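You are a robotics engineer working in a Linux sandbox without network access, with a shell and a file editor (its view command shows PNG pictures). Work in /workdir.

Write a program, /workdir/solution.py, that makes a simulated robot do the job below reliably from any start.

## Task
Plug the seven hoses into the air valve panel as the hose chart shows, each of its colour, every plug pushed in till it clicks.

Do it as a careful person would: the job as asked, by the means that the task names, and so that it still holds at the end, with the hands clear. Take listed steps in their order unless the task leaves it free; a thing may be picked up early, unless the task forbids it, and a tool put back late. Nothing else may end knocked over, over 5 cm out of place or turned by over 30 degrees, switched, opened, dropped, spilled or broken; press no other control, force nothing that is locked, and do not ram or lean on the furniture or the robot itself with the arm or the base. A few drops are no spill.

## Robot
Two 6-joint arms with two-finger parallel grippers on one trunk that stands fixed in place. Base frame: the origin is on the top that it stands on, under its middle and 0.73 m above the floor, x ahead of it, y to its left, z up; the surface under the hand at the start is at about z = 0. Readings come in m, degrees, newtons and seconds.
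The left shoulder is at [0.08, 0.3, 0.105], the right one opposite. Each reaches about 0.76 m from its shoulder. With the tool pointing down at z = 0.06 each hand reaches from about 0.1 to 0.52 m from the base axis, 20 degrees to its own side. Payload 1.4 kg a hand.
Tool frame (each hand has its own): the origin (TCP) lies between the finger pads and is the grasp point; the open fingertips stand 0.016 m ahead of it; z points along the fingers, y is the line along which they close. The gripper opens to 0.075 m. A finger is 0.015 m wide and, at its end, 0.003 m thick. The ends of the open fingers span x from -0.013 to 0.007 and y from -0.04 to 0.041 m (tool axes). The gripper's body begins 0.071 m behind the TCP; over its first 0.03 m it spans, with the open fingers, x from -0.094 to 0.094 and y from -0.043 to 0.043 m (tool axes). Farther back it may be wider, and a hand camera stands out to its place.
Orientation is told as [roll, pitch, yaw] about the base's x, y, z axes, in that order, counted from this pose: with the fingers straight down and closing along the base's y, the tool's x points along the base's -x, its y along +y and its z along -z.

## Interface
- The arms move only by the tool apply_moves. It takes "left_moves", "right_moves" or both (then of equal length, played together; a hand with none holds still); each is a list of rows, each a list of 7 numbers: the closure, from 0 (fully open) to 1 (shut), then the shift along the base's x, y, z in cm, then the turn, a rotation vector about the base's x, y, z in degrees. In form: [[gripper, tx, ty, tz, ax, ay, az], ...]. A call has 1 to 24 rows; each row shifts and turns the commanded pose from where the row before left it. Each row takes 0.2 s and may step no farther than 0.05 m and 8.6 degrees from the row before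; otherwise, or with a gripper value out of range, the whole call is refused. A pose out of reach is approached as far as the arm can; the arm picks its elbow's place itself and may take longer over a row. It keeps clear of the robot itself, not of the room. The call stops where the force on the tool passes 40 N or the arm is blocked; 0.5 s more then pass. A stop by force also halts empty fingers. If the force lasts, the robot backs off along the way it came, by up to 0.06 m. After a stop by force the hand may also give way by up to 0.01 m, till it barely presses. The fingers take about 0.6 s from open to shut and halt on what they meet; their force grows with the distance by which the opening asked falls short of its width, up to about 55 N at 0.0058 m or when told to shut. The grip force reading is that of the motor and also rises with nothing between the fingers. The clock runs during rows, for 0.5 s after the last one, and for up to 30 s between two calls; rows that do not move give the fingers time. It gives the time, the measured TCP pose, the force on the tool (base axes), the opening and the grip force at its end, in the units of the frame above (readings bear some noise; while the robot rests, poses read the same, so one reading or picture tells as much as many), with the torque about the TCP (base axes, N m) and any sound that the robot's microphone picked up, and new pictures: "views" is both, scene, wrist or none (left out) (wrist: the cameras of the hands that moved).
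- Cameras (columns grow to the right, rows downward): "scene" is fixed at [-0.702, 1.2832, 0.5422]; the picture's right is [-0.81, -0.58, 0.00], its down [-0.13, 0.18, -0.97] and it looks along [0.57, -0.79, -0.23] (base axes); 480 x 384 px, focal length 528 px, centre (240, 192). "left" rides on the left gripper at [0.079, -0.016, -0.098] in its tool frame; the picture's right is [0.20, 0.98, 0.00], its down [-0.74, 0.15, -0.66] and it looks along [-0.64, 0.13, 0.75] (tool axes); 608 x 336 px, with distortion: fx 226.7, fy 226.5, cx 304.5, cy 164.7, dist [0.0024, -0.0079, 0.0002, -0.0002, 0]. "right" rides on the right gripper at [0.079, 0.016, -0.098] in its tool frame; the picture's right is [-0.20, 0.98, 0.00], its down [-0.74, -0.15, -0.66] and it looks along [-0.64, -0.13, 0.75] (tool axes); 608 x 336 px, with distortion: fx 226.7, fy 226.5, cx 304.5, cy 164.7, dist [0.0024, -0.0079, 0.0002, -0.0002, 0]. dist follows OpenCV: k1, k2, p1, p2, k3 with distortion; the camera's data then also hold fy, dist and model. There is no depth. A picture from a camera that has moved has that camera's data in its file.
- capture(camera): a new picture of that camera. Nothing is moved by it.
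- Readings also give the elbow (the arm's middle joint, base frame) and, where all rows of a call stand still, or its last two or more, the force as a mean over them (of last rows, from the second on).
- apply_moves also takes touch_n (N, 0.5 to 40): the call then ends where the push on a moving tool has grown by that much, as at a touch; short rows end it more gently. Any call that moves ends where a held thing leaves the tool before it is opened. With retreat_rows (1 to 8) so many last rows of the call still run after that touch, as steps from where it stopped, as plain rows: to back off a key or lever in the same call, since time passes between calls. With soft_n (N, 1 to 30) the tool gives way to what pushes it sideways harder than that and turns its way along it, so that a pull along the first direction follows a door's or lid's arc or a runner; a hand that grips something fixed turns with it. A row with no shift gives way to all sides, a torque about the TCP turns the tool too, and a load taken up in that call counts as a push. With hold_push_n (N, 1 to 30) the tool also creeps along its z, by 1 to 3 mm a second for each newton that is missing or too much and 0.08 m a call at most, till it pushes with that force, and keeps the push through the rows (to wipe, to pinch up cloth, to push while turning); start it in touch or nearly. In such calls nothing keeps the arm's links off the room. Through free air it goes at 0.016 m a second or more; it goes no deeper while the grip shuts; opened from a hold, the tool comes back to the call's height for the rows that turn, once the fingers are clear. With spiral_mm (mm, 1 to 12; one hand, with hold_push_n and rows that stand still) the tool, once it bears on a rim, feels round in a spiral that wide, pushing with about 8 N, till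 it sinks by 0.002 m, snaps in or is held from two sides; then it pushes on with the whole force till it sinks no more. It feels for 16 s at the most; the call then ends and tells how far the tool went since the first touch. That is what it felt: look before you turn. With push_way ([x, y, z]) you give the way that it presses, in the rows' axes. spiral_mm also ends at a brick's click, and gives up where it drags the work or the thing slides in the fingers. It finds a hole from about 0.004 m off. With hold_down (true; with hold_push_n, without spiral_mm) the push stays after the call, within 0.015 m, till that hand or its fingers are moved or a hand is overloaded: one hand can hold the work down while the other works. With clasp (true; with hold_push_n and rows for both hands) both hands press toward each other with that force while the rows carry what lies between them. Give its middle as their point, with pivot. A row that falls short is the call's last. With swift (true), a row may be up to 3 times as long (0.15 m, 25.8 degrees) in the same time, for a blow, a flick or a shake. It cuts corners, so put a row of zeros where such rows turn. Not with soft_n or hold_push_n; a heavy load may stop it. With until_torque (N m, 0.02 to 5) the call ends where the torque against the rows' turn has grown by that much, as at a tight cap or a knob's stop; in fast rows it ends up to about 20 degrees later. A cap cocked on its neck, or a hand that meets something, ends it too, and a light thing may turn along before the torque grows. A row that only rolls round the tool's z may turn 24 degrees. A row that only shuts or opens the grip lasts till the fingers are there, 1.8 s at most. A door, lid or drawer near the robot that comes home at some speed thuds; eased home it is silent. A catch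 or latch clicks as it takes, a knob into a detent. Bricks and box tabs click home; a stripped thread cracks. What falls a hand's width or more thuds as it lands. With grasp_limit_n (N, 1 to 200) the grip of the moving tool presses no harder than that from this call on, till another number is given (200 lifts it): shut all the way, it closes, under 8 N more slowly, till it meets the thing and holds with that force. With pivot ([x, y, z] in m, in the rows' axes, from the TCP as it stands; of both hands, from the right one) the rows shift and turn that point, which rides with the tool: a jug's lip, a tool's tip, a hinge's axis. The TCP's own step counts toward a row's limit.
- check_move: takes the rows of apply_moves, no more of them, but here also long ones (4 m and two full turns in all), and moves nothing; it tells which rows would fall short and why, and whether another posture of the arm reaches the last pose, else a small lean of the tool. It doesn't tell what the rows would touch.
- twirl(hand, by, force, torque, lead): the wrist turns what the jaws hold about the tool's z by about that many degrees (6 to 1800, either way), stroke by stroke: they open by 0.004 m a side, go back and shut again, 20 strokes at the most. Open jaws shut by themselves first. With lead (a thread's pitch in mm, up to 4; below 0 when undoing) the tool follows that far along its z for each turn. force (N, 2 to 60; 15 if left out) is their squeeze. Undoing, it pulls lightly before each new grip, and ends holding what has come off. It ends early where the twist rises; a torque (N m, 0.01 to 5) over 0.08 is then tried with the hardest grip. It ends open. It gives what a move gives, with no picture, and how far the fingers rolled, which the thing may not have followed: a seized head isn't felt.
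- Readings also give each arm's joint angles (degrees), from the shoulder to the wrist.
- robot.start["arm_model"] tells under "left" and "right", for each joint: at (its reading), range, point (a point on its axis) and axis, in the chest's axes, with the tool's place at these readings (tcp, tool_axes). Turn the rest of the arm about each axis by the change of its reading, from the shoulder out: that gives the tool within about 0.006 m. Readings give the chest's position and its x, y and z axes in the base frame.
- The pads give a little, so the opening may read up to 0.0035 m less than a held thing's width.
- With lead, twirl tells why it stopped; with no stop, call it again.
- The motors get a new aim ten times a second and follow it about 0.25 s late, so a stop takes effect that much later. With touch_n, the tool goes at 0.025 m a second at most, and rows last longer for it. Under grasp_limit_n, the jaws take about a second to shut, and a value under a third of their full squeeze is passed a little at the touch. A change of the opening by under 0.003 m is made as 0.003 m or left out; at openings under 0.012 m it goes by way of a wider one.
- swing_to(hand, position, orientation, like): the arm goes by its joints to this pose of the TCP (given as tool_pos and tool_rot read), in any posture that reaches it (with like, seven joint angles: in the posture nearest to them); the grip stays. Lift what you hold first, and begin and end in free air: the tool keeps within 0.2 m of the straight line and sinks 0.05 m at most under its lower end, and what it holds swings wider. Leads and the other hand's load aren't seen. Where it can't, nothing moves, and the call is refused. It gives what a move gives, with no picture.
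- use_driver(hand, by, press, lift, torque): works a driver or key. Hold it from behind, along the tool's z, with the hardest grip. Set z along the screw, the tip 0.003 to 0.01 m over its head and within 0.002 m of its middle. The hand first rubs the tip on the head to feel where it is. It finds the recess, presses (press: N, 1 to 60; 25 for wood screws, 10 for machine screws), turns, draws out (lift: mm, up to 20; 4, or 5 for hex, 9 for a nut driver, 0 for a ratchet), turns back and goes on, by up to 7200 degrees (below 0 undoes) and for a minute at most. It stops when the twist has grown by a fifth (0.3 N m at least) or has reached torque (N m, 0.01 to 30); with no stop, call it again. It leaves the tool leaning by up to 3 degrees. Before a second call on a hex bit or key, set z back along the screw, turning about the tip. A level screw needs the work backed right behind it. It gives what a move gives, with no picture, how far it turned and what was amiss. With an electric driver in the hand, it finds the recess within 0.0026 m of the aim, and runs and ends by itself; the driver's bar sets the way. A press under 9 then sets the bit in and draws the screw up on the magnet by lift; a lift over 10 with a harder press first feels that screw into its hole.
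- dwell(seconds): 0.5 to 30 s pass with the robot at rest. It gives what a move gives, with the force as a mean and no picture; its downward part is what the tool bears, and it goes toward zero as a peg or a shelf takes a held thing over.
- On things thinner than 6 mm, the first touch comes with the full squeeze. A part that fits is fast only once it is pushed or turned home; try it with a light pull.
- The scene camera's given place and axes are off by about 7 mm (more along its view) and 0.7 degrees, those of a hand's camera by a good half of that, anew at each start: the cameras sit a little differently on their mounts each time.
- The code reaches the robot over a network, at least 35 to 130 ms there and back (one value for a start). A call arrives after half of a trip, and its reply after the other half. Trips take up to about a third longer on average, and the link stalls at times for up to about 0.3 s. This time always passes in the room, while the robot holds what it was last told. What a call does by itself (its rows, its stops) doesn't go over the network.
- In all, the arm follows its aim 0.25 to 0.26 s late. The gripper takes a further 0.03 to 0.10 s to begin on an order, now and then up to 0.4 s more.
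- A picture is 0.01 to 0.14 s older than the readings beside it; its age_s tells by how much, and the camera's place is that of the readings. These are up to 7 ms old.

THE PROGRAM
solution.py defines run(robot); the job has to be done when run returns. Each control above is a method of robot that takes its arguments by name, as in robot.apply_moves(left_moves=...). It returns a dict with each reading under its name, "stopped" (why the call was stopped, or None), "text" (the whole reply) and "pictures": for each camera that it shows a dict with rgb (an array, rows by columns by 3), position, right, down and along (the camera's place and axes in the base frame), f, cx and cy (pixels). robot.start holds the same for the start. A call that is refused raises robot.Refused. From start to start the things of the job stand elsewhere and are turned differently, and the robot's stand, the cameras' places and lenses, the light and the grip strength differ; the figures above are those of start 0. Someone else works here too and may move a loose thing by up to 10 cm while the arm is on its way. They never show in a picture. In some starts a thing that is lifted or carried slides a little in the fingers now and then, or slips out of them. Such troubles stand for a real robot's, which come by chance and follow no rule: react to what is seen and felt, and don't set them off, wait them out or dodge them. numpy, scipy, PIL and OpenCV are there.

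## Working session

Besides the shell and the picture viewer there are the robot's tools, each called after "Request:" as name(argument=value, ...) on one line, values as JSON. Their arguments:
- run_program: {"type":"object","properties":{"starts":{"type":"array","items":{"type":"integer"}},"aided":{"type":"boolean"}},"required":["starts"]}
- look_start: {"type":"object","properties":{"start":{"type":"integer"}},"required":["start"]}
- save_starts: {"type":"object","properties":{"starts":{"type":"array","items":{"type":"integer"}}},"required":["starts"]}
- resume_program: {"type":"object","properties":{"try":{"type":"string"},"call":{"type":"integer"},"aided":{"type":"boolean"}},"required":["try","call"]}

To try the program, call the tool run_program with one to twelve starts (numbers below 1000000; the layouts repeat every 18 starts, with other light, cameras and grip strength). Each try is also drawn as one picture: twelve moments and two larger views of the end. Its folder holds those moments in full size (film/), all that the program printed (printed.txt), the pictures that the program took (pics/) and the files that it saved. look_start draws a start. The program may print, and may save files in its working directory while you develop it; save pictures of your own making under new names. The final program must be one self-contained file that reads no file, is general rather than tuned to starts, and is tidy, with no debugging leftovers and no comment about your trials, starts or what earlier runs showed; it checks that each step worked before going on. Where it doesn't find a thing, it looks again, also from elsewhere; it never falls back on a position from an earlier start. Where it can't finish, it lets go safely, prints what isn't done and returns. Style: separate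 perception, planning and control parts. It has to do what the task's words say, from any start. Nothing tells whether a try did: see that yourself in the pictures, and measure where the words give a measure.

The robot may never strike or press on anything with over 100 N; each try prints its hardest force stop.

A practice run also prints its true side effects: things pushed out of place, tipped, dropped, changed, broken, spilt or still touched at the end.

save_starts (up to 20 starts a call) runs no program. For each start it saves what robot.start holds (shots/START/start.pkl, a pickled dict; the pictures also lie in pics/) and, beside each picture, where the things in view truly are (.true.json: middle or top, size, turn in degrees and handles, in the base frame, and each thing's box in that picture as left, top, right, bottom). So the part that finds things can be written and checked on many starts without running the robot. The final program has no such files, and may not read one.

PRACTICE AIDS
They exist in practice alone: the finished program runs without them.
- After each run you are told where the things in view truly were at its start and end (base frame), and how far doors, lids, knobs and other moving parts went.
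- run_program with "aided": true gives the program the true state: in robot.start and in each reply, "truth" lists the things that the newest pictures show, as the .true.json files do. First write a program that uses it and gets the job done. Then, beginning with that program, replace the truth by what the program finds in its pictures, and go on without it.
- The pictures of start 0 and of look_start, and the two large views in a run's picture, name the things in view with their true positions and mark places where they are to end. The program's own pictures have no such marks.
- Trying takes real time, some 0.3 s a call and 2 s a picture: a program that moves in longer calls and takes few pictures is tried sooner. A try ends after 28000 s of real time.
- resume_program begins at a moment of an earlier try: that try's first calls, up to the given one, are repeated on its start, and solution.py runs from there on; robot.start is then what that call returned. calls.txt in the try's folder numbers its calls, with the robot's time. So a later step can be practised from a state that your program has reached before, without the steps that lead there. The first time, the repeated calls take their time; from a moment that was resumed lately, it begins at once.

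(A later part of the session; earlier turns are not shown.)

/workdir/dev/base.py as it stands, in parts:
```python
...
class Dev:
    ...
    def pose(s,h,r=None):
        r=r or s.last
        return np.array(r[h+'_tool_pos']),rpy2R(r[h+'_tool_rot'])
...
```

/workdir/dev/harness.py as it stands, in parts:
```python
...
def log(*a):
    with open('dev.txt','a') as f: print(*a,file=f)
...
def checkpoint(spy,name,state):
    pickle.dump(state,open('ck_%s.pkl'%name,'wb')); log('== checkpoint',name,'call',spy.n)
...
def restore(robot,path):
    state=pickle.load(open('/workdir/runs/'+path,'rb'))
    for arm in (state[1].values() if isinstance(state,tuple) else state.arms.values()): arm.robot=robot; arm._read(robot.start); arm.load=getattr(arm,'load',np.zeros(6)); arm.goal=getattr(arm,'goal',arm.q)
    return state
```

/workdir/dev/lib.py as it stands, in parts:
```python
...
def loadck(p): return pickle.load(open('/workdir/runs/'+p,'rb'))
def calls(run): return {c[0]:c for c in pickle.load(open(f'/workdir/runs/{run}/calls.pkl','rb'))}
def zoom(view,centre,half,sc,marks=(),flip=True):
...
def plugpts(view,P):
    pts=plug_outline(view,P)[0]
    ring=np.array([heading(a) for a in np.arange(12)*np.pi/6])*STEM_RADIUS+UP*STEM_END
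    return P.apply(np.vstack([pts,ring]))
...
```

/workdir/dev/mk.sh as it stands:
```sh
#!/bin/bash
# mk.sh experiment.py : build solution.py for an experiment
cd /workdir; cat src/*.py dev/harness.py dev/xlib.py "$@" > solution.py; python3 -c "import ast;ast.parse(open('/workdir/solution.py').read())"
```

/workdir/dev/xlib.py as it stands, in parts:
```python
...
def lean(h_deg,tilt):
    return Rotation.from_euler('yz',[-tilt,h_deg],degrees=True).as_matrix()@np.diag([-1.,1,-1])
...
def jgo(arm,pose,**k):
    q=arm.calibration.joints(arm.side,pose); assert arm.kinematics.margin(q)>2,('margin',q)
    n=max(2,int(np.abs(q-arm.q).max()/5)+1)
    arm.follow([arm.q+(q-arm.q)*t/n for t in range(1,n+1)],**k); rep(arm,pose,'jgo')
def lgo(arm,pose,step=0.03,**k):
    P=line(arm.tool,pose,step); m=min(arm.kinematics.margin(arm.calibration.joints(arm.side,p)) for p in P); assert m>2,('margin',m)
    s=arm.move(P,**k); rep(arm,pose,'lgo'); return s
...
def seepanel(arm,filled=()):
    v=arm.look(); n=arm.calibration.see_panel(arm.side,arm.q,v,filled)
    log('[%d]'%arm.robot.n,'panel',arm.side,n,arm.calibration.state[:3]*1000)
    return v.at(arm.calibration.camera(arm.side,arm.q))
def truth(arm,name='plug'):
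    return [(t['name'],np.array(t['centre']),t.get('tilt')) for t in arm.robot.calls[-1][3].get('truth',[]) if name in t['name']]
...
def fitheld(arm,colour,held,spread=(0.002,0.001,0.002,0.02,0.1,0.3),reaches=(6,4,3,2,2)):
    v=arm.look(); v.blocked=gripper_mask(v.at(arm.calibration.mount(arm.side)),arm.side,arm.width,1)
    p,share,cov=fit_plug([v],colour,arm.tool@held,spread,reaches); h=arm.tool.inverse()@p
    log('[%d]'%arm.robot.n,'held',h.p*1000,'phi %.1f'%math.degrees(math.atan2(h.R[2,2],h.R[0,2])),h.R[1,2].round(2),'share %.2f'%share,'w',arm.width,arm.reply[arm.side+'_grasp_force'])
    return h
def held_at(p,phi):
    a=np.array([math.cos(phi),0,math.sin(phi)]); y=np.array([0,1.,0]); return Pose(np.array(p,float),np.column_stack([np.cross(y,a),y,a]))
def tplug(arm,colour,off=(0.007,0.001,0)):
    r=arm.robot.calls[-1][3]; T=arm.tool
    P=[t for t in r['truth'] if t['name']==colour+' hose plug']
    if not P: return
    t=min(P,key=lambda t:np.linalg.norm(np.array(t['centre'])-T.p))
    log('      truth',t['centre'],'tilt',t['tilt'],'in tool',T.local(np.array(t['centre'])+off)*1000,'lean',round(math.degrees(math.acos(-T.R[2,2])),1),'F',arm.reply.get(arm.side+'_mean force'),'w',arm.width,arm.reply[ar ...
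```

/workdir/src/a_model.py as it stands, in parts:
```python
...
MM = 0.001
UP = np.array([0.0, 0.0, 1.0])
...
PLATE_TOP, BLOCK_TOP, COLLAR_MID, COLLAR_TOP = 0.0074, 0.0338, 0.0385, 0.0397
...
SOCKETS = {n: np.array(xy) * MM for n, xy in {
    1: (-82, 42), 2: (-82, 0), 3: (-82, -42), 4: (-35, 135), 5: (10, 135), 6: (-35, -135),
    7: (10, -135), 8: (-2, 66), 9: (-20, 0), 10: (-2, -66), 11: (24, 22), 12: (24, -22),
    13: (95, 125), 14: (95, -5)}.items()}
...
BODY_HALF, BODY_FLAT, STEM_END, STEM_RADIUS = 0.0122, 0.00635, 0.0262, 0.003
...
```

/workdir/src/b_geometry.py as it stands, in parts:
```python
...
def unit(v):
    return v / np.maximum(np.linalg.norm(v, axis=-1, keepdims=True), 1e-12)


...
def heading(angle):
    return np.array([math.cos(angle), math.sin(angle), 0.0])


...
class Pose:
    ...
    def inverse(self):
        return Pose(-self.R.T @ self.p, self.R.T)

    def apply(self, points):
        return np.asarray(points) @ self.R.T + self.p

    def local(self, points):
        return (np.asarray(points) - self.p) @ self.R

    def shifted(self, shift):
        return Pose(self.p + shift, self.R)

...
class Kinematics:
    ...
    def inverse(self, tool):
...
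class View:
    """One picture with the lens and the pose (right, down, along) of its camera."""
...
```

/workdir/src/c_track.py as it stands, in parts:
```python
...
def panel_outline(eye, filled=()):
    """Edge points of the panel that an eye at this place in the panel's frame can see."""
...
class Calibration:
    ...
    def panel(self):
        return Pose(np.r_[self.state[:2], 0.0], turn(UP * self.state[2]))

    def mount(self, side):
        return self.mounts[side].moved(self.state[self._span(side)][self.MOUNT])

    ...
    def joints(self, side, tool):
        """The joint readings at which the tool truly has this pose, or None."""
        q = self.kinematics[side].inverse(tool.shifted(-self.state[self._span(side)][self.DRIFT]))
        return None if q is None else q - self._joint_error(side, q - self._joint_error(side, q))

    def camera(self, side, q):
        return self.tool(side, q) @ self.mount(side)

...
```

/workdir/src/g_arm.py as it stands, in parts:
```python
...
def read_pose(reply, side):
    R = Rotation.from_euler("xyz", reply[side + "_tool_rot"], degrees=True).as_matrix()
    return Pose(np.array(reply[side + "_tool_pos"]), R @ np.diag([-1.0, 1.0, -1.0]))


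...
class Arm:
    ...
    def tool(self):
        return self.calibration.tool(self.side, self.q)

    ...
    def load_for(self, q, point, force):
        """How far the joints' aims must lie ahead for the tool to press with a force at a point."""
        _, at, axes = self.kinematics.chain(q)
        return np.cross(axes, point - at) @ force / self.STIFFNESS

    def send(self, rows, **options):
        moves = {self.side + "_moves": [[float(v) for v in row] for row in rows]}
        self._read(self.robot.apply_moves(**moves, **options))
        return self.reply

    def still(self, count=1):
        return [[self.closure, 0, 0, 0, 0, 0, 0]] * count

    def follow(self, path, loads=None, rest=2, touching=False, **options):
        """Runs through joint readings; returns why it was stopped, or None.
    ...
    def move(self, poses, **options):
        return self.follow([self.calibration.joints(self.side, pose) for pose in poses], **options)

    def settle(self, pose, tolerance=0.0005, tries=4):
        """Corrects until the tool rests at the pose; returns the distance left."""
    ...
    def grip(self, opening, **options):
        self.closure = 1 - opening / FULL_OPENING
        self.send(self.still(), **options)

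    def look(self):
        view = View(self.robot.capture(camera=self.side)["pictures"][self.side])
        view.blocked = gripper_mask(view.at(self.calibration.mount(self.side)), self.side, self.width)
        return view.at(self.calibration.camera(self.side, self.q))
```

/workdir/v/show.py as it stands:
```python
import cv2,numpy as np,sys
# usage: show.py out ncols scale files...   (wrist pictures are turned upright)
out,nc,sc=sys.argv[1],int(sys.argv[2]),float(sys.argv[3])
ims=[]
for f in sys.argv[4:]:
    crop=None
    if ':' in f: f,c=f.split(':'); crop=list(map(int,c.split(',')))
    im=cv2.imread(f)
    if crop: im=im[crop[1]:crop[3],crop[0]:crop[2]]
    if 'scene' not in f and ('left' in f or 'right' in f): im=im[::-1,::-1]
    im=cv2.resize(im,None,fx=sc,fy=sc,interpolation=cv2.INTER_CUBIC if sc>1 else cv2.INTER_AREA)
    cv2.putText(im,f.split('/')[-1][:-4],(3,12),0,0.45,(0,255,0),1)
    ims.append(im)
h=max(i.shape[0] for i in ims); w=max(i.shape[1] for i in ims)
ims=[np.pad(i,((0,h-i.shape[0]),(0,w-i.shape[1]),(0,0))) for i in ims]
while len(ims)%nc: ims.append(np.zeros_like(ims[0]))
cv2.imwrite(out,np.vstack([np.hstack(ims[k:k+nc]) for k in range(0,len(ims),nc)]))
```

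View /workdir/v/t.png

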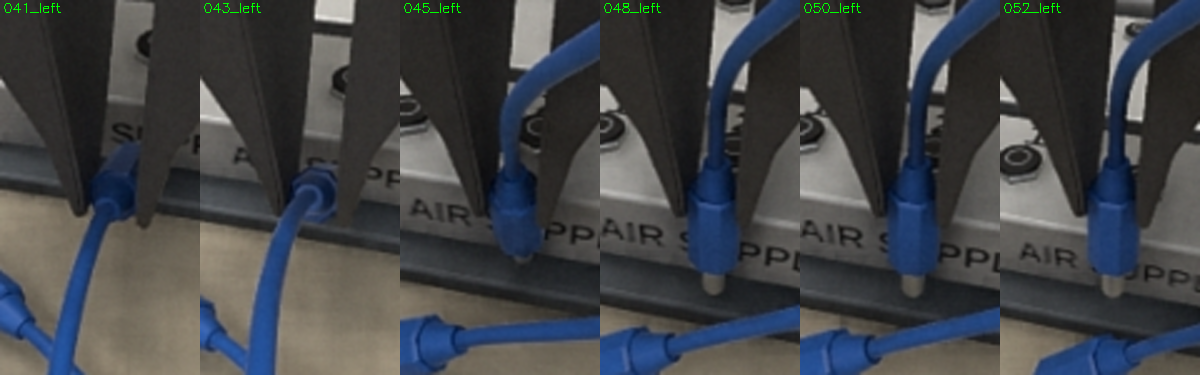

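```bash
cd /workdir; cat > dev/x9.py <<'E'
N0=42
def main(robot):
    cal,arms,held=restore(robot,'014_start2/ck_b.pkl'); L,R=arms['left'],arms['right']
    L.grip(0.0,grasp_limit_n=200)
    held=held_at([0.0045,0,0.022],math.radians(80))
    held=fitheld(L,'blue',held,(0.002,0.001,0.002,0.01,0.02,0.05)); tplug(L,'blue')
    n=1; b=heading(math.radians(-25))
    def S(): return cal.panel.apply(np.r_[SOCKETS[n],COLLAR_TOP])
    def at(h):
        P=Pose(S()+UP*(h+STEM_END),np.column_stack([-b,np.cross(-UP,-b),-UP])); return P@held.inverse()
    def tip(): return (L.tool@held).apply(UP*STEM_END)
    def say(t): log('[%d]'%robot.n,t,'tip',(tip()-S())*1000,'axis',(L.tool@held).R[:,2],'F',L.reply.get('left_mean force',L.force),L.reply['left_moment'],'w',L.width)
    lgo(L,L.tool.shifted(UP*0.03)); lgo(L,at(0.02)); seepanel(L)
    held=fitheld(L,'blue',held,(0.001,0.001,0.001,0.01,0.01,0.05)); tplug(L,'blue')
    lgo(L,at(0.004),step=0.005); seepanel(L); say('near'); settle(L,at(0.003),0.0006,3); say('near'); L.look(); tplug(L,'blue')
    checkpoint(robot,'c',(cal,arms,held))
    first=True
    for h,f in ((0,0),(-0.002,0),(-0.004,1),(-0.006,2),(-0.008,4),(-0.008,7),(-0.008,10),(-0.009,13),(-0.010,16),(-0.011,19)):
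        q=cal.joints('left',at(h)); L.follow([q],[L.load_for(q,S(),-UP*f)],touching=not first); first=False; say('h %g f %g'%(h,f)); L.look(); tplug(L,'blue')
    L.follow([L.q],touching=True); say('relax')
    L.grip(0.025); lgo(L,L.tool.shifted(UP*0.07)); L.look(); tplug(L,'blue'); log(truth(L)[:3])
    checkpoint(robot,'d',(cal,arms,held))
E
dev/mk.sh dev/x9.py
```

```text
(no output)
```

Request:
resume_program(try="014_start2", call=42, aided=true)

```text
start 2: the program ran to its end; ended at 74 s after 33 calls; force stops 0; side effects: none; picture: runs/015_start2/film.png
truly, at the start (base frame, m): blue air hose middle [0.168, 0.238, 0.003]; blue hose plug middle [0.15, 0.158, 0.006], turned 160.0 degrees; blue hose plug middle [0.195, 0.161, 0.006], turned 164.0 degrees; blue air hose middle [0.213, -0.31, 0.003]; blue hose plug middle [0.209, -0.228, 0.006], turned 150.0 degrees; blue hose plug middle [0.253, -0.239, 0.006], turned 138.0 degrees; blue air hose middle [0.33, -0.332, 0.003]; blue hose plug middle [0.309, -0.253, 0.006], turned 162.0 degrees; blue hose plug middle [0.354, -0.254, 0.006], turned 150.0 degrees; yellow air hose middle [0.277, 0.346, 0.003]; yellow hose plug middle [0.281, 0.24, 0.006], turned 162.0 degrees; yellow hose plug middle [0.324, 0.251, 0.006], turned 170.0 degrees; yellow air hose middle [0.393, -0.353, 0.003]; yellow hose plug middle [0.399, -0.247, 0.006], turned 136.0 degrees; yellow hose plug middle [0.442, -0.259, 0.006], turned 138.0 degrees; red air hose middle [0.456, 0.354, 0.003]
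truly, at the end (base frame, m): blue air hose middle [0.155, 0.065, 0.004]; blue hose plug middle [0.222, 0.016, 0.006], turned 93.0 degrees; blue hose plug middle [0.236, 0.063, 0.013], turned -177.0 degrees; blue air hose middle [0.213, -0.31, 0.003]; blue hose plug middle [0.209, -0.228, 0.006], turned 150.0 degrees; blue hose plug middle [0.253, -0.239, 0.006], turned 138.0 degrees; blue air hose middle [0.33, -0.332, 0.003]; blue hose plug middle [0.309, -0.253, 0.006], turned 162.0 degrees; blue hose plug middle [0.354, -0.254, 0.006], turned 150.0 degrees; yellow air hose middle [0.277, 0.346, 0.003]; yellow hose plug middle [0.281, 0.24, 0.006], turned 162.0 degrees; yellow hose plug middle [0.324, 0.251, 0.006], turned 170.0 degrees; yellow air hose middle [0.393, -0.353, 0.003]; yellow hose plug middle [0.399, -0.247, 0.006], turned 136.0 degrees; yellow hose plug middle [0.442, -0.259, 0.006], turned 138.0 degrees; red air hose middle [0.456, 0.354, 0.003]
```

```bash
cd /workdir; cat runs/015*/dev.txt; P=runs/015_start2/pics; A=""; for f in $(ls $P/*left.png | tail -12); do A="$A $f:280,120,360,230"; done; python3 v/show.py v/t.png 6 2.5 $A
```

```text
[44] held [ 2.4   1.11 24.14] phi 80.0 0.0 share 0.85 w 0.0117 55.7
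      truth [0.244, 0.021, 0.052] tilt 1 in tool [ 4.85  2.03 25.43] lean 10.3 F [-0.12, 1.11, -1.76] w 0.0117 55.7
[45] lgo left err mm [ 0.53 -0.52 -1.06] dq [-0.02  0.17  0.02 -0.19 -0.01 -0.04] F [ 0.7  0.2 -2.7] w 0.0117
[46] lgo left err mm [ 0.88 -0.47 -0.39] dq [-0.28  0.26 -0.22  0.   -0.49 -0.14] F [ 1.9 -2.   0.9] w 0.0117
[47] panel left 323 [372.38  20.05  -2.8 ]
[48] held [ 2.16  1.14 24.65] phi 80.1 -0.01 share 0.75 w 0.0117 55.4
      truth [0.281, 0.06, 0.085] tilt 1 in tool [ 4.91  0.56 24.06] lean 9.8 F [1.75, -2.47, 0.73] w 0.0117 55.4
[49] lgo left err mm [-0.56 -0.66 -0.46] dq [ 0.15  0.03  0.07 -0.11 -0.04 -0.14] F [ 1.5 -1.5  1.1] w 0.0117
[50] panel left 305 [372.38  20.14  -2.8 ]
[50] near tip [0.12 0.09 3.5 ] axis [-0. -0. -1.] F [1.8, -1.5, 0.82] [0.05, 0.01, 0.0] w 0.0117
[50] near tip [0.12 0.09 3.5 ] axis [-0. -0. -1.] F [1.8, -1.5, 0.82] [0.05, 0.01, 0.0] w 0.0117
      truth [0.281, 0.062, 0.069] tilt 1 in tool [ 4.86  0.75 24.59] lean 9.9 F [1.8, -1.5, 0.82] w 0.0117 56.0
== checkpoint c call 51
[52] h 0 f 0 tip [ 0.15 -0.38 -0.26] axis [ 0. -0. -1.] F [1.81, -1.35, 1.22] [0.02, 0.06, -0.03] w 0.0117
      truth [0.281, 0.062, 0.066] tilt 1 in tool [ 4.82  1.14 23.82] lean 10.1 F [1.81, -1.35, 1.22] w 0.0117 55.1
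[54] h -0.002 f 0 tip [ 0.23 -0.73 -2.24] axis [ 0. -0. -1.] F [1.15, -0.6, 0.7] [0.03, 0.02, 0.02] w 0.0117
      truth [0.282, 0.061, 0.064] tilt 1 in tool [ 3.7   0.83 24.03] lean 10.2 F [1.15, -0.6, 0.7] w 0.0117 55.7
[56] h -0.004 f 1 tip [-0.26  0.1  -3.47] axis [ 0.  0. -1.] F [0.7, -0.31, 1.28] [0.02, 0.02, -0.04] w 0.0117
      truth [0.281, 0.062, 0.062] tilt 1 in tool [ 4.45  0.91 24.69] lean 10.0 F [0.7, -0.31, 1.28] w 0.0117 55.4
[58] h -0.006 f 2 tip [-0.27 -0.   -4.47] axis [ 0.  0. -1.] F [1.43, -0.91, 6.77] [0.04, 0.02, 0.02] w 0.0117
      truth [0.281, 0.062, 0.062] tilt 1 in tool [ 4.31  1.02 23.7 ] lean 10.0 F [1.43, -0.91, 6.77] w 0.0117 55.6
[60] h -0.008 f 4 tip [-0.31  0.02 -4.72] axis [ 0. -0. -1.] F [1.25, -0.72, 9.77] [0.01, 0.04, -0.01] w 0.0117
      truth [0.281, 0.062, 0.062] tilt 1 in tool [ 4.13  1.   23.47] lean 10.2 F [1.25, -0.72, 9.77] w 0.0117 55.5
[62] h -0.008 f 7 tip [-0.4   0.12 -4.92] axis [ 0. -0. -1.] F [1.24, -1.12, 12.03] [0.01, 0.02, -0.03] w 0.0117
      truth [0.281, 0.062, 0.062] tilt 1 in tool [ 3.97  0.94 23.29] lean 10.2 F [1.24, -1.12, 12.03] w 0.0117 55.4
[64] h -0.008 f 10 tip [-0.02  0.7  -4.99] axis [ 0.01 -0.   -1.  ] F [1.06, -0.75, 14.63] [-0.01, 0.02, -0.01] w 0.0117
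      truth [0.281, 0.062, 0.062] tilt 1 in tool [ 4.07  0.27 23.19] lean 10.3 F [1.06, -0.75, 14.63] w 0.0117 55.5
[66] h -0.009 f 13 tip [-0.27  0.71 -5.31] axis [ 0.01  0.   -1.  ] F [0.64, -0.22, 17.54] [0.0, 0.01, 0.01] w 0.0117
      truth [0.281, 0.062, 0.062] tilt 1 in tool [ 3.83  0.4  22.92] lean 10.2 F [0.64, -0.22, 17.54] w 0.0117 55.2
[68] h -0.01 f 16 tip [-0.29  0.77 -5.68] axis [ 0.01 -0.   -1.  ] F [0.47, -0.14, 20.57] [0.03, -0.02, -0.02] w 0.0117
      truth [0.281, 0.062, 0.062] tilt 1 in tool [ 3.67  0.35 22.56] lean 10.3 F [0.47, -0.14, 20.57] w 0.0117 55.3
[70] h -0.011 f 19 tip [-1.01  1.72 -6.61] axis [ 0.  0. -1.] F [-0.07, 0.21, 23.58] [0.01, -0.04, 0.0] w 0.0117
      truth [0.281, 0.062, 0.062] tilt 1 in tool [ 2.62 -0.25 21.8 ] lean 10.1 F [-0.07, 0.21, 23.58] w 0.0117 55.2
[72] relax tip [-1.21  1.5  -3.77] axis [ 0.01 -0.   -1.  ] F [1.12, -0.32, -0.05] [-0.06, -0.02, -0.02] w 0.0117
[74] lgo left err mm [0.83 1.1  0.04] dq [-0.28 -0.1   0.12 -0.09 -0.14 -0.23] F [-1.7  2.4 -2.5] w 0.0246
      truth [0.236, 0.063, 0.013] tilt 97 in tool [ 66.59 -16.64 133.98] lean 10.4 F [-1.49, 1.83, -1.49] w 0.0246 0.0
[('blue hose plug', array([0.22, 0.02, 0.01]), 90), ('blue hose plug', array([0.24, 0.06, 0.01]), 97), ('blue hose plug', array([ 0.21, -0.23,  0.01]), 90)]
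== checkpoint d call 75
```

View /workdir/v/t.png

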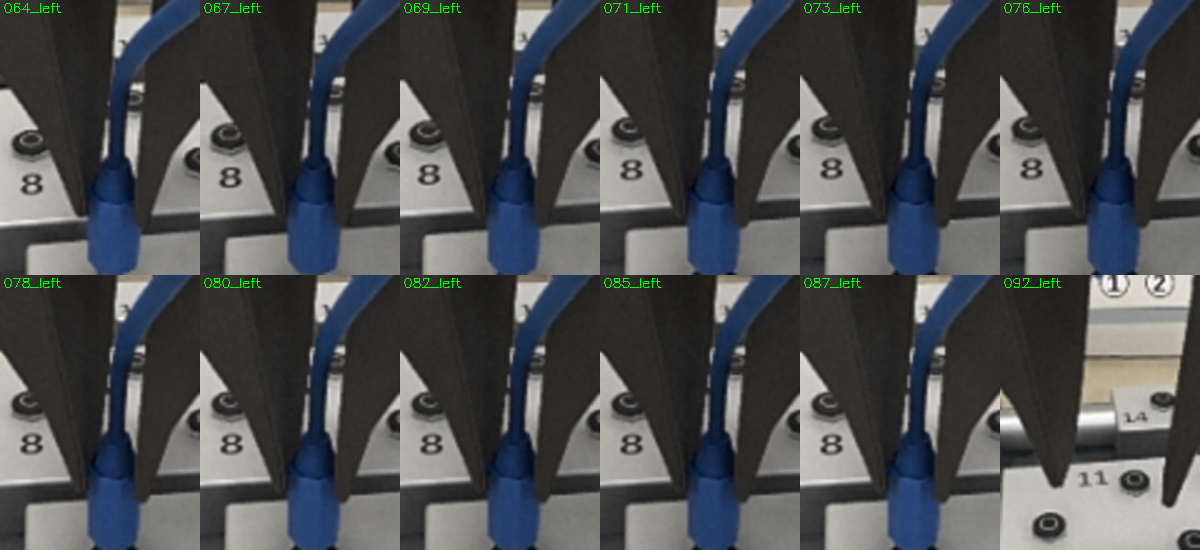

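```bash
cd /workdir; P=runs/015_start2/pics; A=""; for i in 058 064 071 087; do A="$A $P/${i}_left.png:285,80,335,150"; done; ls $P | grep png | tr '\n' ' '; python3 v/show.py v/t.png 4 6 $A
```

```text
054_left.png 056_left.png 060_left.png 061_left.png 063_left.png 064_left.png 067_left.png 069_left.png 071_left.png 073_left.png 076_left.png 078_left.png 080_left.png 082_left.png 085_left.png 087_left.png 092_left.png [ WARN:0@0.007] global loadsave.cpp:275 findDecoder imread_('runs/015_start2/pics/058_left.png'): can't open/read file: check file path/integrity
Traceback (most recent call last):
  File "/workdir/v/show.py", line 9, in <module>
    if crop: im=im[crop[1]:crop[3],crop[0]:crop[2]]
                ~~^^^^^^^^^^^^^^^^^^^^^^^^^^^^^^^^^
TypeError: 'NoneType' object is not subscriptable
```

View /workdir/v/t.png

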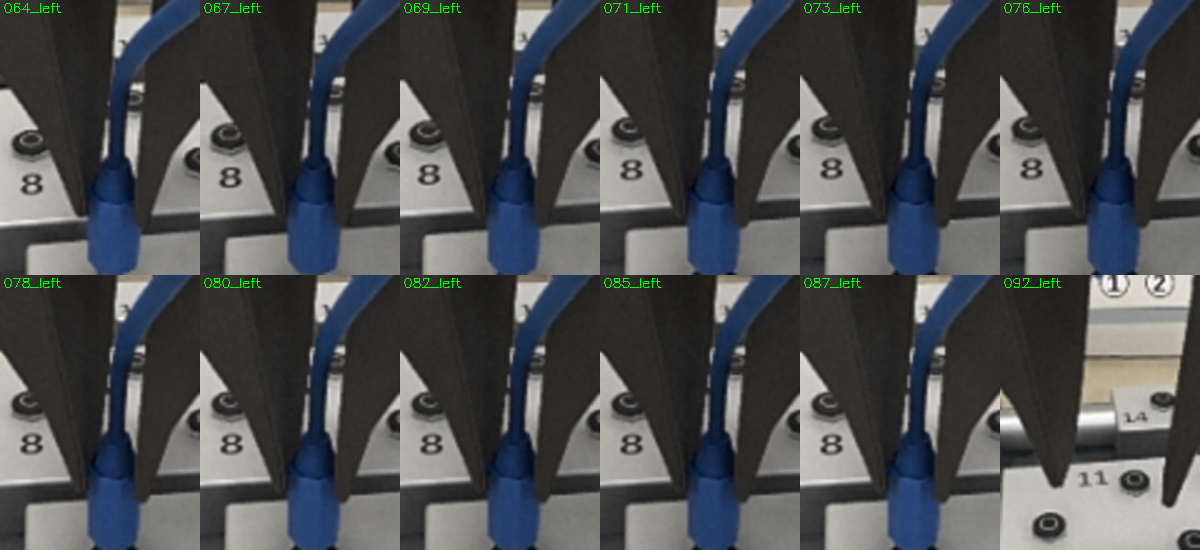

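```bash
cd /workdir; cat > /tmp/t.py <<'E'
exec(open('/workdir/dev/lib.py').read())
cal,arms,held=loadck('015_start2/ck_c.pkl'); C=calls('015_start2')
k=cal.kinematics['left']; ims=[]
for n,(_,name,a,r) in C.items():
    if 'left_tool_pos' in r: q=k.inverse(read_pose(r,'left'))
    if n in (47,51,59,71):
        v=View(r['pictures']['left']).at(cal.camera('left',q)); P=cal.tool('left',q)@held
        pp=cal.panel.apply(panel_outline(cal.panel.local(v.pose.p))[0])
        ims.append(zoom(v,P.apply(UP*0.018),(21,40),7,[(plugpts(v,P),(255,0,255)),(pp,(0,255,0))]))
cv2.imwrite('v/t.png',np.hstack(ims))
E
python3 /tmp/t.py
```

```text
(no output)
```

View /workdir/v/t.png

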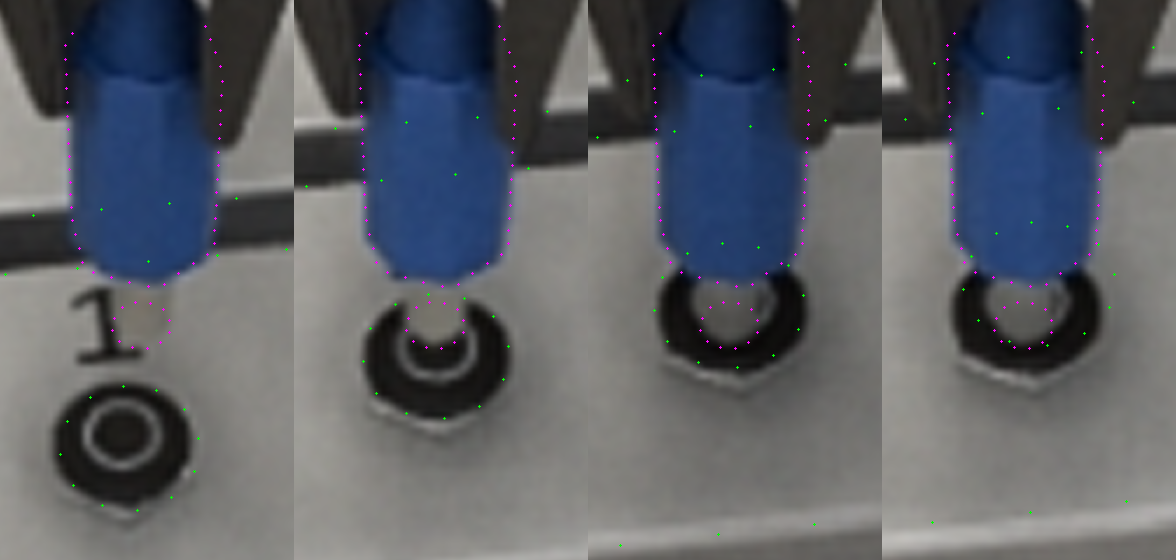

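```bash
cd /workdir; cat > dev/x10.py <<'E'
N0=51
def main(robot):
    cal,arms,held=restore(robot,'015_start2/ck_c.pkl'); L,R=arms['left'],arms['right']
    n=1; b=heading(math.radians(-25))
    def S(): return cal.panel.apply(np.r_[SOCKETS[n],COLLAR_TOP])
    def at(h):
        P=Pose(S()+UP*(h+STEM_END),np.column_stack([-b,np.cross(-UP,-b),-UP])); return P@held.inverse()
    def tip(): return (L.tool@held).apply(UP*STEM_END)
    def say(t): log('[%d]'%robot.n,t,'t',L.reply['time_s'],'tip',(tip()-S())*1000,'axis',(L.tool@held).R[:,2],'F',L.reply.get('left_mean force',L.force),L.reply['left_moment'],'w',L.width)
    L.move([at(-0.002)]); say('down')
    L.send(L.still(5),hold_push_n=25,spiral_mm=3,push_way=[0,0,-1]); say('spiral'); L.look(); tplug(L,'blue')
    L.goal=L.q; L.lead=L.lead*0
    L.send(L.still(3)); say('still')
    checkpoint(robot,'c2',(cal,arms,held))
    L.grip(0.025); lgo(L,L.tool.shifted(UP*0.07)); L.look(); tplug(L,'blue'); log(truth(L)[:3])
    checkpoint(robot,'d',(cal,arms,held))
E
dev/mk.sh dev/x10.py
```

```text
(no output)
```

Request:
resume_program(try="015_start2", call=51, aided=true)

```text
start 2: the program ran to its end; ended at 80 s after 7 calls; force stops 0; side effects: none; picture: runs/016_start2/film.png
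truly, at the start (base frame, m): blue air hose middle [0.168, 0.238, 0.003]; blue hose plug middle [0.15, 0.158, 0.006], turned 160.0 degrees; blue hose plug middle [0.195, 0.161, 0.006], turned 164.0 degrees; blue air hose middle [0.213, -0.31, 0.003]; blue hose plug middle [0.209, -0.228, 0.006], turned 150.0 degrees; blue hose plug middle [0.253, -0.239, 0.006], turned 138.0 degrees; blue air hose middle [0.33, -0.332, 0.003]; blue hose plug middle [0.309, -0.253, 0.006], turned 162.0 degrees; blue hose plug middle [0.354, -0.254, 0.006], turned 150.0 degrees; yellow air hose middle [0.277, 0.346, 0.003]; yellow hose plug middle [0.281, 0.24, 0.006], turned 162.0 degrees; yellow hose plug middle [0.324, 0.251, 0.006], turned 170.0 degrees; yellow air hose middle [0.393, -0.353, 0.003]; yellow hose plug middle [0.399, -0.247, 0.006], turned 136.0 degrees; yellow hose plug middle [0.442, -0.259, 0.006], turned 138.0 degrees; red air hose middle [0.456, 0.354, 0.003]
truly, at the end (base frame, m): blue air hose middle [0.144, 0.029, 0.003]; blue hose plug middle [0.222, 0.005, 0.006], turned -155.0 degrees; blue hose plug middle [0.22, 0.027, 0.006], turned 50.0 degrees; blue air hose middle [0.213, -0.31, 0.003]; blue hose plug middle [0.209, -0.228, 0.006], turned 150.0 degrees; blue hose plug middle [0.253, -0.239, 0.006], turned 138.0 degrees; blue air hose middle [0.33, -0.332, 0.003]; blue hose plug middle [0.309, -0.253, 0.006], turned 162.0 degrees; blue hose plug middle [0.354, -0.254, 0.006], turned 150.0 degrees; yellow air hose middle [0.277, 0.346, 0.003]; yellow hose plug middle [0.281, 0.24, 0.006], turned 162.0 degrees; yellow hose plug middle [0.324, 0.251, 0.006], turned 170.0 degrees; yellow air hose middle [0.393, -0.353, 0.003]; yellow hose plug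 middle [0.399, -0.247, 0.006], turned 136.0 degrees; yellow hose plug middle [0.442, -0.259, 0.006], turned 138.0 degrees; red air hose middle [0.456, 0.354, 0.003]
```

```bash
cd /workdir; cat runs/016*/dev.txt; P=runs/016_start2/pics; python3 v/show.py v/t.png 2 1 $(ls $P/*left.png | tail -2)
```

```text
[52] down t 58.9 tip [ 0.53 -0.5  -1.03] axis [ 0.01  0.   -1.  ] F [1.16, -0.42, 1.18] [0.01, 0.01, -0.04] w 0.0117
   [53] > the left tool went since the first touch: [-0.0004, -0.0001, 0.0]
[53] spiral t 76.5 tip [ 1.77  0.84 -4.63] axis [ 0.02 -0.   -1.  ] F [-0.43, 0.93, 9.0] [0.06, 0.06, 0.06] w 0.0117
      truth [0.281, 0.062, 0.062] tilt 1 in tool [ 5.41 -0.45 23.27] lean 11.0 F [-0.43, 0.93, 9.0] w 0.0117 55.8
[55] still t 77.8 tip [ 1.8   0.79 -4.73] axis [ 0.02 -0.01 -1.  ] F [-1.11, -0.27, 7.07] [0.04, 0.01, 0.03] w 0.0117
== checkpoint c2 call 55
[57] lgo left err mm [-1.14  1.77 -8.25] dq [-0.12  0.12  1.74 -1.01 -0.02  0.28] F [-1.9  2.  -2.9] w 0.0246
      truth [0.22, 0.027, 0.006] tilt 90 in tool [ 68.19 -57.58 124.16] lean 9.7 F [-1.81, 1.57, -1.19] w 0.0246 0.1
[('blue hose plug', array([0.22, 0.01, 0.01]), 90), ('blue hose plug', array([0.22, 0.03, 0.01]), 90), ('blue hose plug', array([ 0.21, -0.23,  0.01]), 90)]
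== checkpoint d call 58
```

View /workdir/v/t.png

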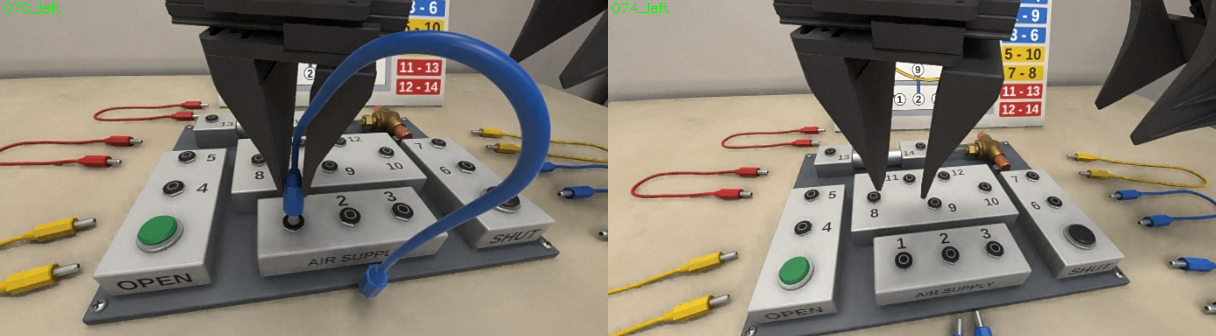

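```bash
cd /workdir; cat > dev/x11.py <<'E'
N0=51
def main(robot):
    cal,arms,held=restore(robot,'015_start2/ck_c.pkl'); L,R=arms['left'],arms['right']
    n=1; b=heading(math.radians(-25))
    cam=cal.mount('left').p; ray=unit(held.apply(UP*STEM_END)-cam)
    held=held.shifted(-ray*0.0038/abs((L.tool.R@ray)[2]))
    def S(): return cal.panel.apply(np.r_[SOCKETS[n],COLLAR_TOP])
    def at(h,off=(0,0)):
        P=Pose(S()+UP*(h+STEM_END)+np.r_[off,0]*MM,np.column_stack([-b,np.cross(-UP,-b),-UP])); return P@held.inverse()
    def tip(): return (L.tool@held).apply(UP*STEM_END)
    def say(t): log('[%d]'%robot.n,t,'t',L.reply['time_s'],'tip',(tip()-S())*1000,'axis',(L.tool@held).R[:,2],'F',L.reply.get('left_mean force',L.force),L.reply['left_moment'],'w',L.width)
    for off in ((1.5,0),(0,1.5),(1,0),(0,-1),(-0.7,0),(0,0)):
        L.move([at(0.005,off)]); L.move([at(0.002,off)]); say('above %s'%(off,))
        first=True
        for h,f in ((0,0),(-0.002,0),(-0.004,0.5)):
            q=cal.joints('left',at(h,off)); L.follow([q],[L.load_for(q,S(),-UP*f)],touching=not first); first=False; say('  h %g f %g'%(h,f))
        seepanel(L); say('   seen'); tplug(L,'blue')
        if off!=(0,0): L.follow([cal.joints('left',at(0.002,off))],touching=True)
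    checkpoint(robot,'c',(cal,arms,held))
    for h,f in ((-0.006,1),(-0.008,2),(-0.009,4),(-0.010,7),(-0.011,10),(-0.012,13),(-0.013,16),(-0.014,19)):
        q=cal.joints('left',at(h)); L.follow([q],[L.load_for(q,S(),-UP*f)],touching=True); say('h %g f %g'%(h,f)); L.look(); tplug(L,'blue')
    L.follow([L.q],touching=True); say('relax')
    L.grip(0.025); lgo(L,L.tool.shifted(UP*0.07)); L.look(); tplug(L,'blue'); log(truth(L)[:3])
    checkpoint(robot,'d',(cal,arms,held))
E
dev/mk.sh dev/x11.py
```

```text
(no output)
```

Request:
resume_program(try="015_start2", call=51, aided=true)

```text
start 2: the program ran to its end; ended at 114 s after 61 calls; force stops 0; side effects: none; picture: runs/017_start2/film.png
truly, at the start (base frame, m): blue air hose middle [0.168, 0.238, 0.003]; blue hose plug middle [0.15, 0.158, 0.006], turned 160.0 degrees; blue hose plug middle [0.195, 0.161, 0.006], turned 164.0 degrees; blue air hose middle [0.213, -0.31, 0.003]; blue hose plug middle [0.209, -0.228, 0.006], turned 150.0 degrees; blue hose plug middle [0.253, -0.239, 0.006], turned 138.0 degrees; blue air hose middle [0.33, -0.332, 0.003]; blue hose plug middle [0.309, -0.253, 0.006], turned 162.0 degrees; blue hose plug middle [0.354, -0.254, 0.006], turned 150.0 degrees; yellow air hose middle [0.277, 0.346, 0.003]; yellow hose plug middle [0.281, 0.24, 0.006], turned 162.0 degrees; yellow hose plug middle [0.324, 0.251, 0.006], turned 170.0 degrees; yellow air hose middle [0.393, -0.353, 0.003]; yellow hose plug middle [0.399, -0.247, 0.006], turned 136.0 degrees; yellow hose plug middle [0.442, -0.259, 0.006], turned 138.0 degrees; red air hose middle [0.456, 0.354, 0.003]
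truly, at the end (base frame, m): blue air hose middle [0.257, 0.031, 0.113]; blue hose plug middle [0.245, 0.016, 0.023], turned -37.0 degrees; blue hose plug middle [0.283, 0.062, 0.049], turned -19.0 degrees; blue air hose middle [0.213, -0.31, 0.003]; blue hose plug middle [0.209, -0.228, 0.006], turned 150.0 degrees; blue hose plug middle [0.253, -0.239, 0.006], turned 138.0 degrees; blue air hose middle [0.33, -0.332, 0.003]; blue hose plug middle [0.309, -0.253, 0.006], turned 162.0 degrees; blue hose plug middle [0.354, -0.254, 0.006], turned 150.0 degrees; yellow air hose middle [0.277, 0.346, 0.003]; yellow hose plug middle [0.281, 0.24, 0.006], turned 162.0 degrees; yellow hose plug middle [0.324, 0.251, 0.006], turned 170.0 degrees; yellow air hose middle [0.393, -0.353, 0.003]; yellow hose plug middle [0.399, -0.247, 0.006], turned 136.0 degrees; yellow hose plug middle [0.442, -0.259, 0.006], turned 138.0 degrees; red air hose middle [0.456, 0.354, 0.003]
```

```bash
cd /workdir; cut -c1-170 runs/017*/dev.txt; P=runs/017_start2/pics; A=""; for f in $(ls $P/*left.png | tail -15 | head -14); do A="$A $f:292,85,332,135"; done; python3 v/show.py v/t.png 7 4.3 $A
```

```text
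[53] above (1.5, 0) t 60.1 tip [2.05 0.1  1.6 ] axis [ 0.  0. -1.] F [-0.07, -0.17, 0.86] [0.03, 0.01, -0.01] w 0.0117
[54]   h 0 f 0 t 61.3 tip [ 1.27 -0.26 -0.98] axis [-0.01  0.   -1.  ] F [-0.47, -0.11, 0.88] [0.05, 0.01, -0.01] w 0.0117
[55]   h -0.002 f 0 t 62.5 tip [ 1.27 -0.27 -1.09] axis [-0.01  0.   -1.  ] F [0.0, -0.46, 1.0] [0.07, 0.0, -0.04] w 0.0117
[56]   h -0.004 f 0.5 t 63.6 tip [ 0.15  0.87 -3.2 ] axis [-0.01  0.01 -1.  ] F [0.06, -1.06, 3.08] [0.03, 0.01, -0.03] w 0.0117
[57] panel left 291 [372.27  20.29  -2.46]
[57]    seen t 63.6 tip [-0.28  0.07 -2.5 ] axis [-0.01  0.   -1.  ] F [0.06, -1.06, 3.08] [0.03, 0.01, -0.03] w 0.0117
      truth [0.284, 0.062, 0.06] tilt 2 in tool [ 4.42  1.24 23.85] lean 9.5 F [0.06, -1.06, 3.08] w 0.0117 55.4
[60] above (0, 1.5) t 67.3 tip [0.53 1.97 1.25] axis [-0.  0. -1.] F [2.29, -2.32, 0.65] [0.03, 0.01, -0.03] w 0.0117
[61]   h 0 f 0 t 68.5 tip [-1.68  1.14  0.65] axis [-0.  0. -1.] F [2.34, -2.0, 0.85] [0.05, 0.03, -0.03] w 0.0117
[62]   h -0.002 f 0 t 69.7 tip [-1.62  1.18  0.51] axis [ 0. -0. -1.] F [2.33, -1.93, 2.34] [0.06, -0.01, 0.0] w 0.0117
[63]   h -0.004 f 0.5 t 70.8 tip [-1.52  1.28  0.31] axis [ 0. -0. -1.] F [1.37, -0.7, 5.0] [0.03, 0.0, 0.02] w 0.0117
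[64] panel left 295 [372.24  20.3   -2.4 ]
[64]    seen t 70.8 tip [-0.49  2.27  0.07] axis [ 0. -0. -1.] F [1.37, -0.7, 5.0] [0.03, 0.0, 0.02] w 0.0117
      truth [0.283, 0.064, 0.062] tilt 1 in tool [ 4.85  0.7  24.35] lean 10.2 F [1.37, -0.7, 5.0] w 0.0117 55.6
[67] above (1, 0) t 74.5 tip [ 2.42 -2.07  1.88] axis [ 0. -0. -1.] F [-2.27, 2.33, -1.46] [0.02, 0.01, -0.01] w 0.0117
[68]   h 0 f 0 t 75.7 tip [3.13 0.09 0.09] axis [ 0. -0. -1.] F [1.06, -1.78, 1.53] [0.06, 0.0, 0.04] w 0.0117
[69]   h -0.002 f 0 t 76.9 tip [ 3.13  0.09 -0.01] axis [ 0. -0. -1.] F [1.31, -1.86, 3.63] [0.04, -0.03, -0.01] w 0.0117
[70]   h -0.004 f 0.5 t 78.1 tip [ 3.05  0.12 -0.33] axis [ 0. -0. -1.] F [0.91, -1.26, 5.99] [0.03, -0.04, 0.01] w 0.0117
[71] panel left 299 [372.23  20.29  -2.34]
[71]    seen t 78.1 tip [ 2.08 -0.73  0.  ] axis [ 0. -0. -1.] F [0.91, -1.26, 5.99] [0.03, -0.04, 0.01] w 0.0117
      truth [0.286, 0.061, 0.062] tilt 1 in tool [ 4.51  0.86 24.34] lean 10.0 F [0.91, -1.26, 5.99] w 0.0117 55.5
[74] above (0, -1) t 81.7 tip [ 2.1  -2.74  2.6 ] axis [ 0.01 -0.01 -1.  ] F [1.14, -1.76, 0.93] [0.06, 0.02, 0.06] w 0.0117
[75]   h 0 f 0 t 82.9 tip [ 1.03 -2.13  0.37] axis [ 0.   -0.01 -1.  ] F [1.79, -2.18, 2.87] [0.07, 0.01, 0.01] w 0.0117
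[76]   h -0.002 f 0 t 84.1 tip [ 0.95 -2.08  0.15] axis [ 0. -0. -1.] F [0.77, -1.41, 4.28] [0.05, -0.04, 0.02] w 0.0117
[77]   h -0.004 f 0.5 t 85.3 tip [ 0.93 -2.12 -0.04] axis [ 0.   -0.01 -1.  ] F [1.22, -1.28, 7.78] [0.04, 0.0, 0.0] w 0.0117
[78] panel left 293 [372.25  20.25  -2.39]
[78]    seen t 85.3 tip [ 0.74 -2.06  0.05] axis [ 0.   -0.01 -1.  ] F [1.22, -1.28, 7.78] [0.04, 0.0, 0.0] w 0.0117
      truth [0.284, 0.06, 0.062] tilt 1 in tool [ 5.23  0.91 24.26] lean 10.1 F [1.22, -1.28, 7.78] w 0.0117 55.5
[81] above (-0.7, 0) t 88.9 tip [ 0.51 -0.29  1.12] axis [ 0. -0. -1.] F [0.92, -1.83, 0.6] [0.02, 0.04, 0.01] w 0.0117
[82]   h 0 f 0 t 90.1 tip [-0.91 -0.74  0.6 ] axis [ 0. -0. -1.] F [1.67, -1.89, 0.64] [0.06, 0.05, 0.0] w 0.0117
[83]   h -0.002 f 0 t 91.3 tip [-1.27 -0.57 -1.2 ] axis [ 0.  0. -1.] F [0.73, -1.22, 1.27] [0.05, 0.01, 0.02] w 0.0117
[84]   h -0.004 f 0.5 t 92.4 tip [-0.56  0.26 -2.1 ] axis [ 0.  0. -1.] F [0.72, -1.06, 2.97] [0.06, -0.01, 0.02] w 0.0117
[85] panel left 292 [372.25  20.26  -2.41]
[85]    seen t 92.4 tip [-0.39  0.13 -2.29] axis [ 0.  0. -1.] F [0.72, -1.06, 2.97] [0.06, -0.01, 0.02] w 0.0117
      truth [0.283, 0.062, 0.06] tilt 1 in tool [ 5.07  0.88 23.95] lean 9.9 F [0.72, -1.06, 2.97] w 0.0117 55.6
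[88] above (0, 0) t 96.1 tip [-0.27  0.26 -1.01] axis [ 0.  0. -1.] F [1.55, -1.83, 0.62] [0.07, 0.02, 0.03] w 0.0117
[89]   h 0 f 0 t 97.4 tip [-1.56  1.31  0.13] axis [-0.01  0.   -1.  ] F [-0.95, 0.61, -1.42] [-0.03, -0.06, -0.02] w 0.0117
[90]   h -0.002 f 0 t 98.6 tip [-0.75 -0.04 -1.56] axis [-0. -0. -1.] F [-0.06, -0.49, 0.41] [0.06, -0.03, -0.06] w 0.0117
[91]   h -0.004 f 0.5 t 99.8 tip [-0.47 -0.17 -2.04] axis [-0. -0. -1.] F [0.5, -0.54, 1.84] [0.03, 0.0, -0.03] w 0.0117
[92] panel left 291 [372.22  20.29  -2.3 ]
[92]    seen t 99.8 tip [-0.4   0.01 -1.82] axis [-0. -0. -1.] F [0.5, -0.54, 1.84] [0.03, 0.0, -0.03] w 0.0117
      truth [0.283, 0.062, 0.06] tilt 1 in tool [ 5.17  0.97 24.41] lean 9.9 F [0.5, -0.54, 1.84] w 0.0117 55.9
== checkpoint c call 92
[93] h -0.006 f 1 t 101.1 tip [-0.59  0.1  -2.82] axis [-0. -0. -1.] F [1.12, -0.59, 4.13] [0.09, 0.0, -0.05] w 0.0117
      truth [0.283, 0.062, 0.059] tilt 1 in tool [ 4.95  0.95 24.44] lean 9.9 F [1.12, -0.59, 4.13] w 0.0117 55.0
[95] h -0.008 f 2 t 102.4 tip [-0.28  0.2  -3.93] axis [-0. -0. -1.] F [0.96, -0.94, 6.31] [0.06, -0.01, 0.0] w 0.0117
      truth [0.283, 0.062, 0.058] tilt 1 in tool [ 5.18  0.75 24.3 ] lean 9.9 F [0.96, -0.94, 6.31] w 0.0117 55.5
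[97] h -0.009 f 4 t 103.7 tip [-0.3   0.37 -6.82] axis [ 0. -0. -1.] F [0.97, -1.15, 6.71] [0.06, -0.02, -0.02] w 0.0117
      truth [0.283, 0.062, 0.055] tilt 1 in tool [ 5.1   0.59 24.42] lean 10.0 F [0.97, -1.15, 6.71] w 0.0117 55.2
[99] h -0.01 f 7 t 104.9 tip [-0.4   0.47 -7.22] axis [ 0. -0. -1.] F [-0.05, -0.49, 7.99] [0.04, 0.03, -0.01] w 0.0117
      truth [0.283, 0.062, 0.055] tilt 1 in tool [ 4.9   0.53 24.04] lean 10.0 F [-0.05, -0.49, 7.99] w 0.0117 56.1
[101] h -0.011 f 10 t 106.2 tip [-0.54  0.77 -8.54] axis [-0.  0. -1.] F [0.03, -0.64, 12.39] [0.06, 0.0, -0.02] w 0.0117
      truth [0.283, 0.062, 0.054] tilt 1 in tool [ 4.65  0.34 23.77] lean 9.9 F [0.03, -0.64, 12.39] w 0.0117 55.2
[103] h -0.012 f 13 t 107.5 tip [-0.56  0.74 -9.93] axis [ 0.  0. -1.] F [0.65, -0.61, 16.9] [0.09, -0.1, -0.01] w 0.0117
      truth [0.283, 0.062, 0.053] tilt 1 in tool [ 4.54  0.38 23.39] lean 10.0 F [0.65, -0.61, 16.9] w 0.0117 55.6
   [105] > heard: snap
[105] h -0.013 f 16 t 108.7 tip [ -0.67   1.07 -14.07] axis [-0.  0. -1.] F [-0.14, -0.74, 17.46] [-0.01, -0.14, -0.06] w 0.0117
      truth [0.283, 0.062, 0.049] tilt 1 in tool [ 4.38  0.15 23.27] lean 9.8 F [-0.14, -0.74, 17.46] w 0.0117 55.1
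[107] h -0.014 f 19 t 110.0 tip [ -0.74   1.31 -14.38] axis [-0.  0. -1.] F [-0.36, -0.42, 21.48] [-0.01, -0.11, -0.04] w 0.0117
      truth [0.283, 0.062, 0.049] tilt 1 in tool [ 4.22 -0.05 22.98] lean 9.7 F [-0.36, -0.42, 21.48] w 0.0117 55.9
[109] relax t 111.2 tip [ -0.45   1.18 -12.98] axis [-0. -0. -1.] F [-0.68, -0.56, 5.49] [-0.05, -0.11, -0.03] w 0.0117
[111] lgo left err mm [ 0.78  0.31 -4.08] dq [-0.12  0.43  0.4  -0.39 -0.02 -0.2 ] F [-1.5  2.1 -2.5] w 0.0246
      truth [0.283, 0.062, 0.049] tilt 1 in tool [14.83 -3.95 89.18] lean 9.0 F [-1.1, 0.93, -1.44] w 0.0246 0.0
[('blue hose plug', array([0.24, 0.02, 0.02]), 4), ('blue hose plug', array([0.28, 0.06, 0.05]), 1), ('blue hose plug', array([ 0.21, -0.23,  0.01]), 90)]
== checkpoint d call 112
```

View /workdir/v/t.png

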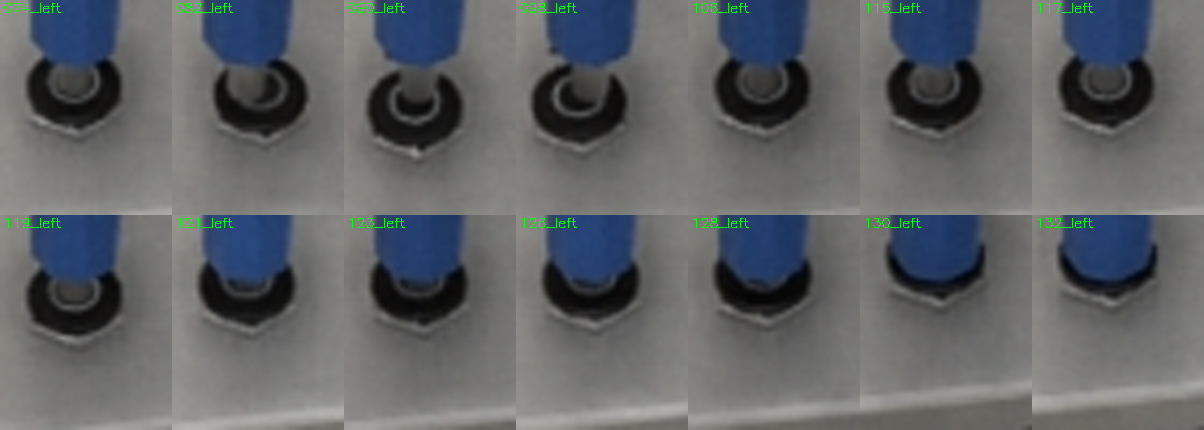

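```bash
cd /workdir; cat > dev/x12.py <<'E'
N0=112
def main(robot):
    cal,arms,held=restore(robot,'017_start2/ck_d.pkl'); L,R=arms['left'],arms['right']
    L.grip(0.075)
    lgo(L,L.tool.shifted(UP*0.03))
    jgo(L,Pose(np.array([0.26,0.16,0.13]),lean(-80,25))); seepanel(L,(1,)); log(truth(L)[:2])
    jgo(L,Pose(np.array([0.22,0.12,0.15]),lean(-45,15))); seepanel(L,(1,))
    jgo(L,Pose(np.array([0.3,0.3,0.13]),lean(0,0)))
    jgo(R,Pose(np.array([0.3,-0.06,0.12]),lean(100,35))); seepanel(R,(1,))
    jgo(R,Pose(np.array([0.24,-0.03,0.15]),lean(40,15))); seepanel(R,(1,))
    checkpoint(robot,'e',(cal,arms,held))
E
dev/mk.sh dev/x12.py
```

```text
(no output)
```

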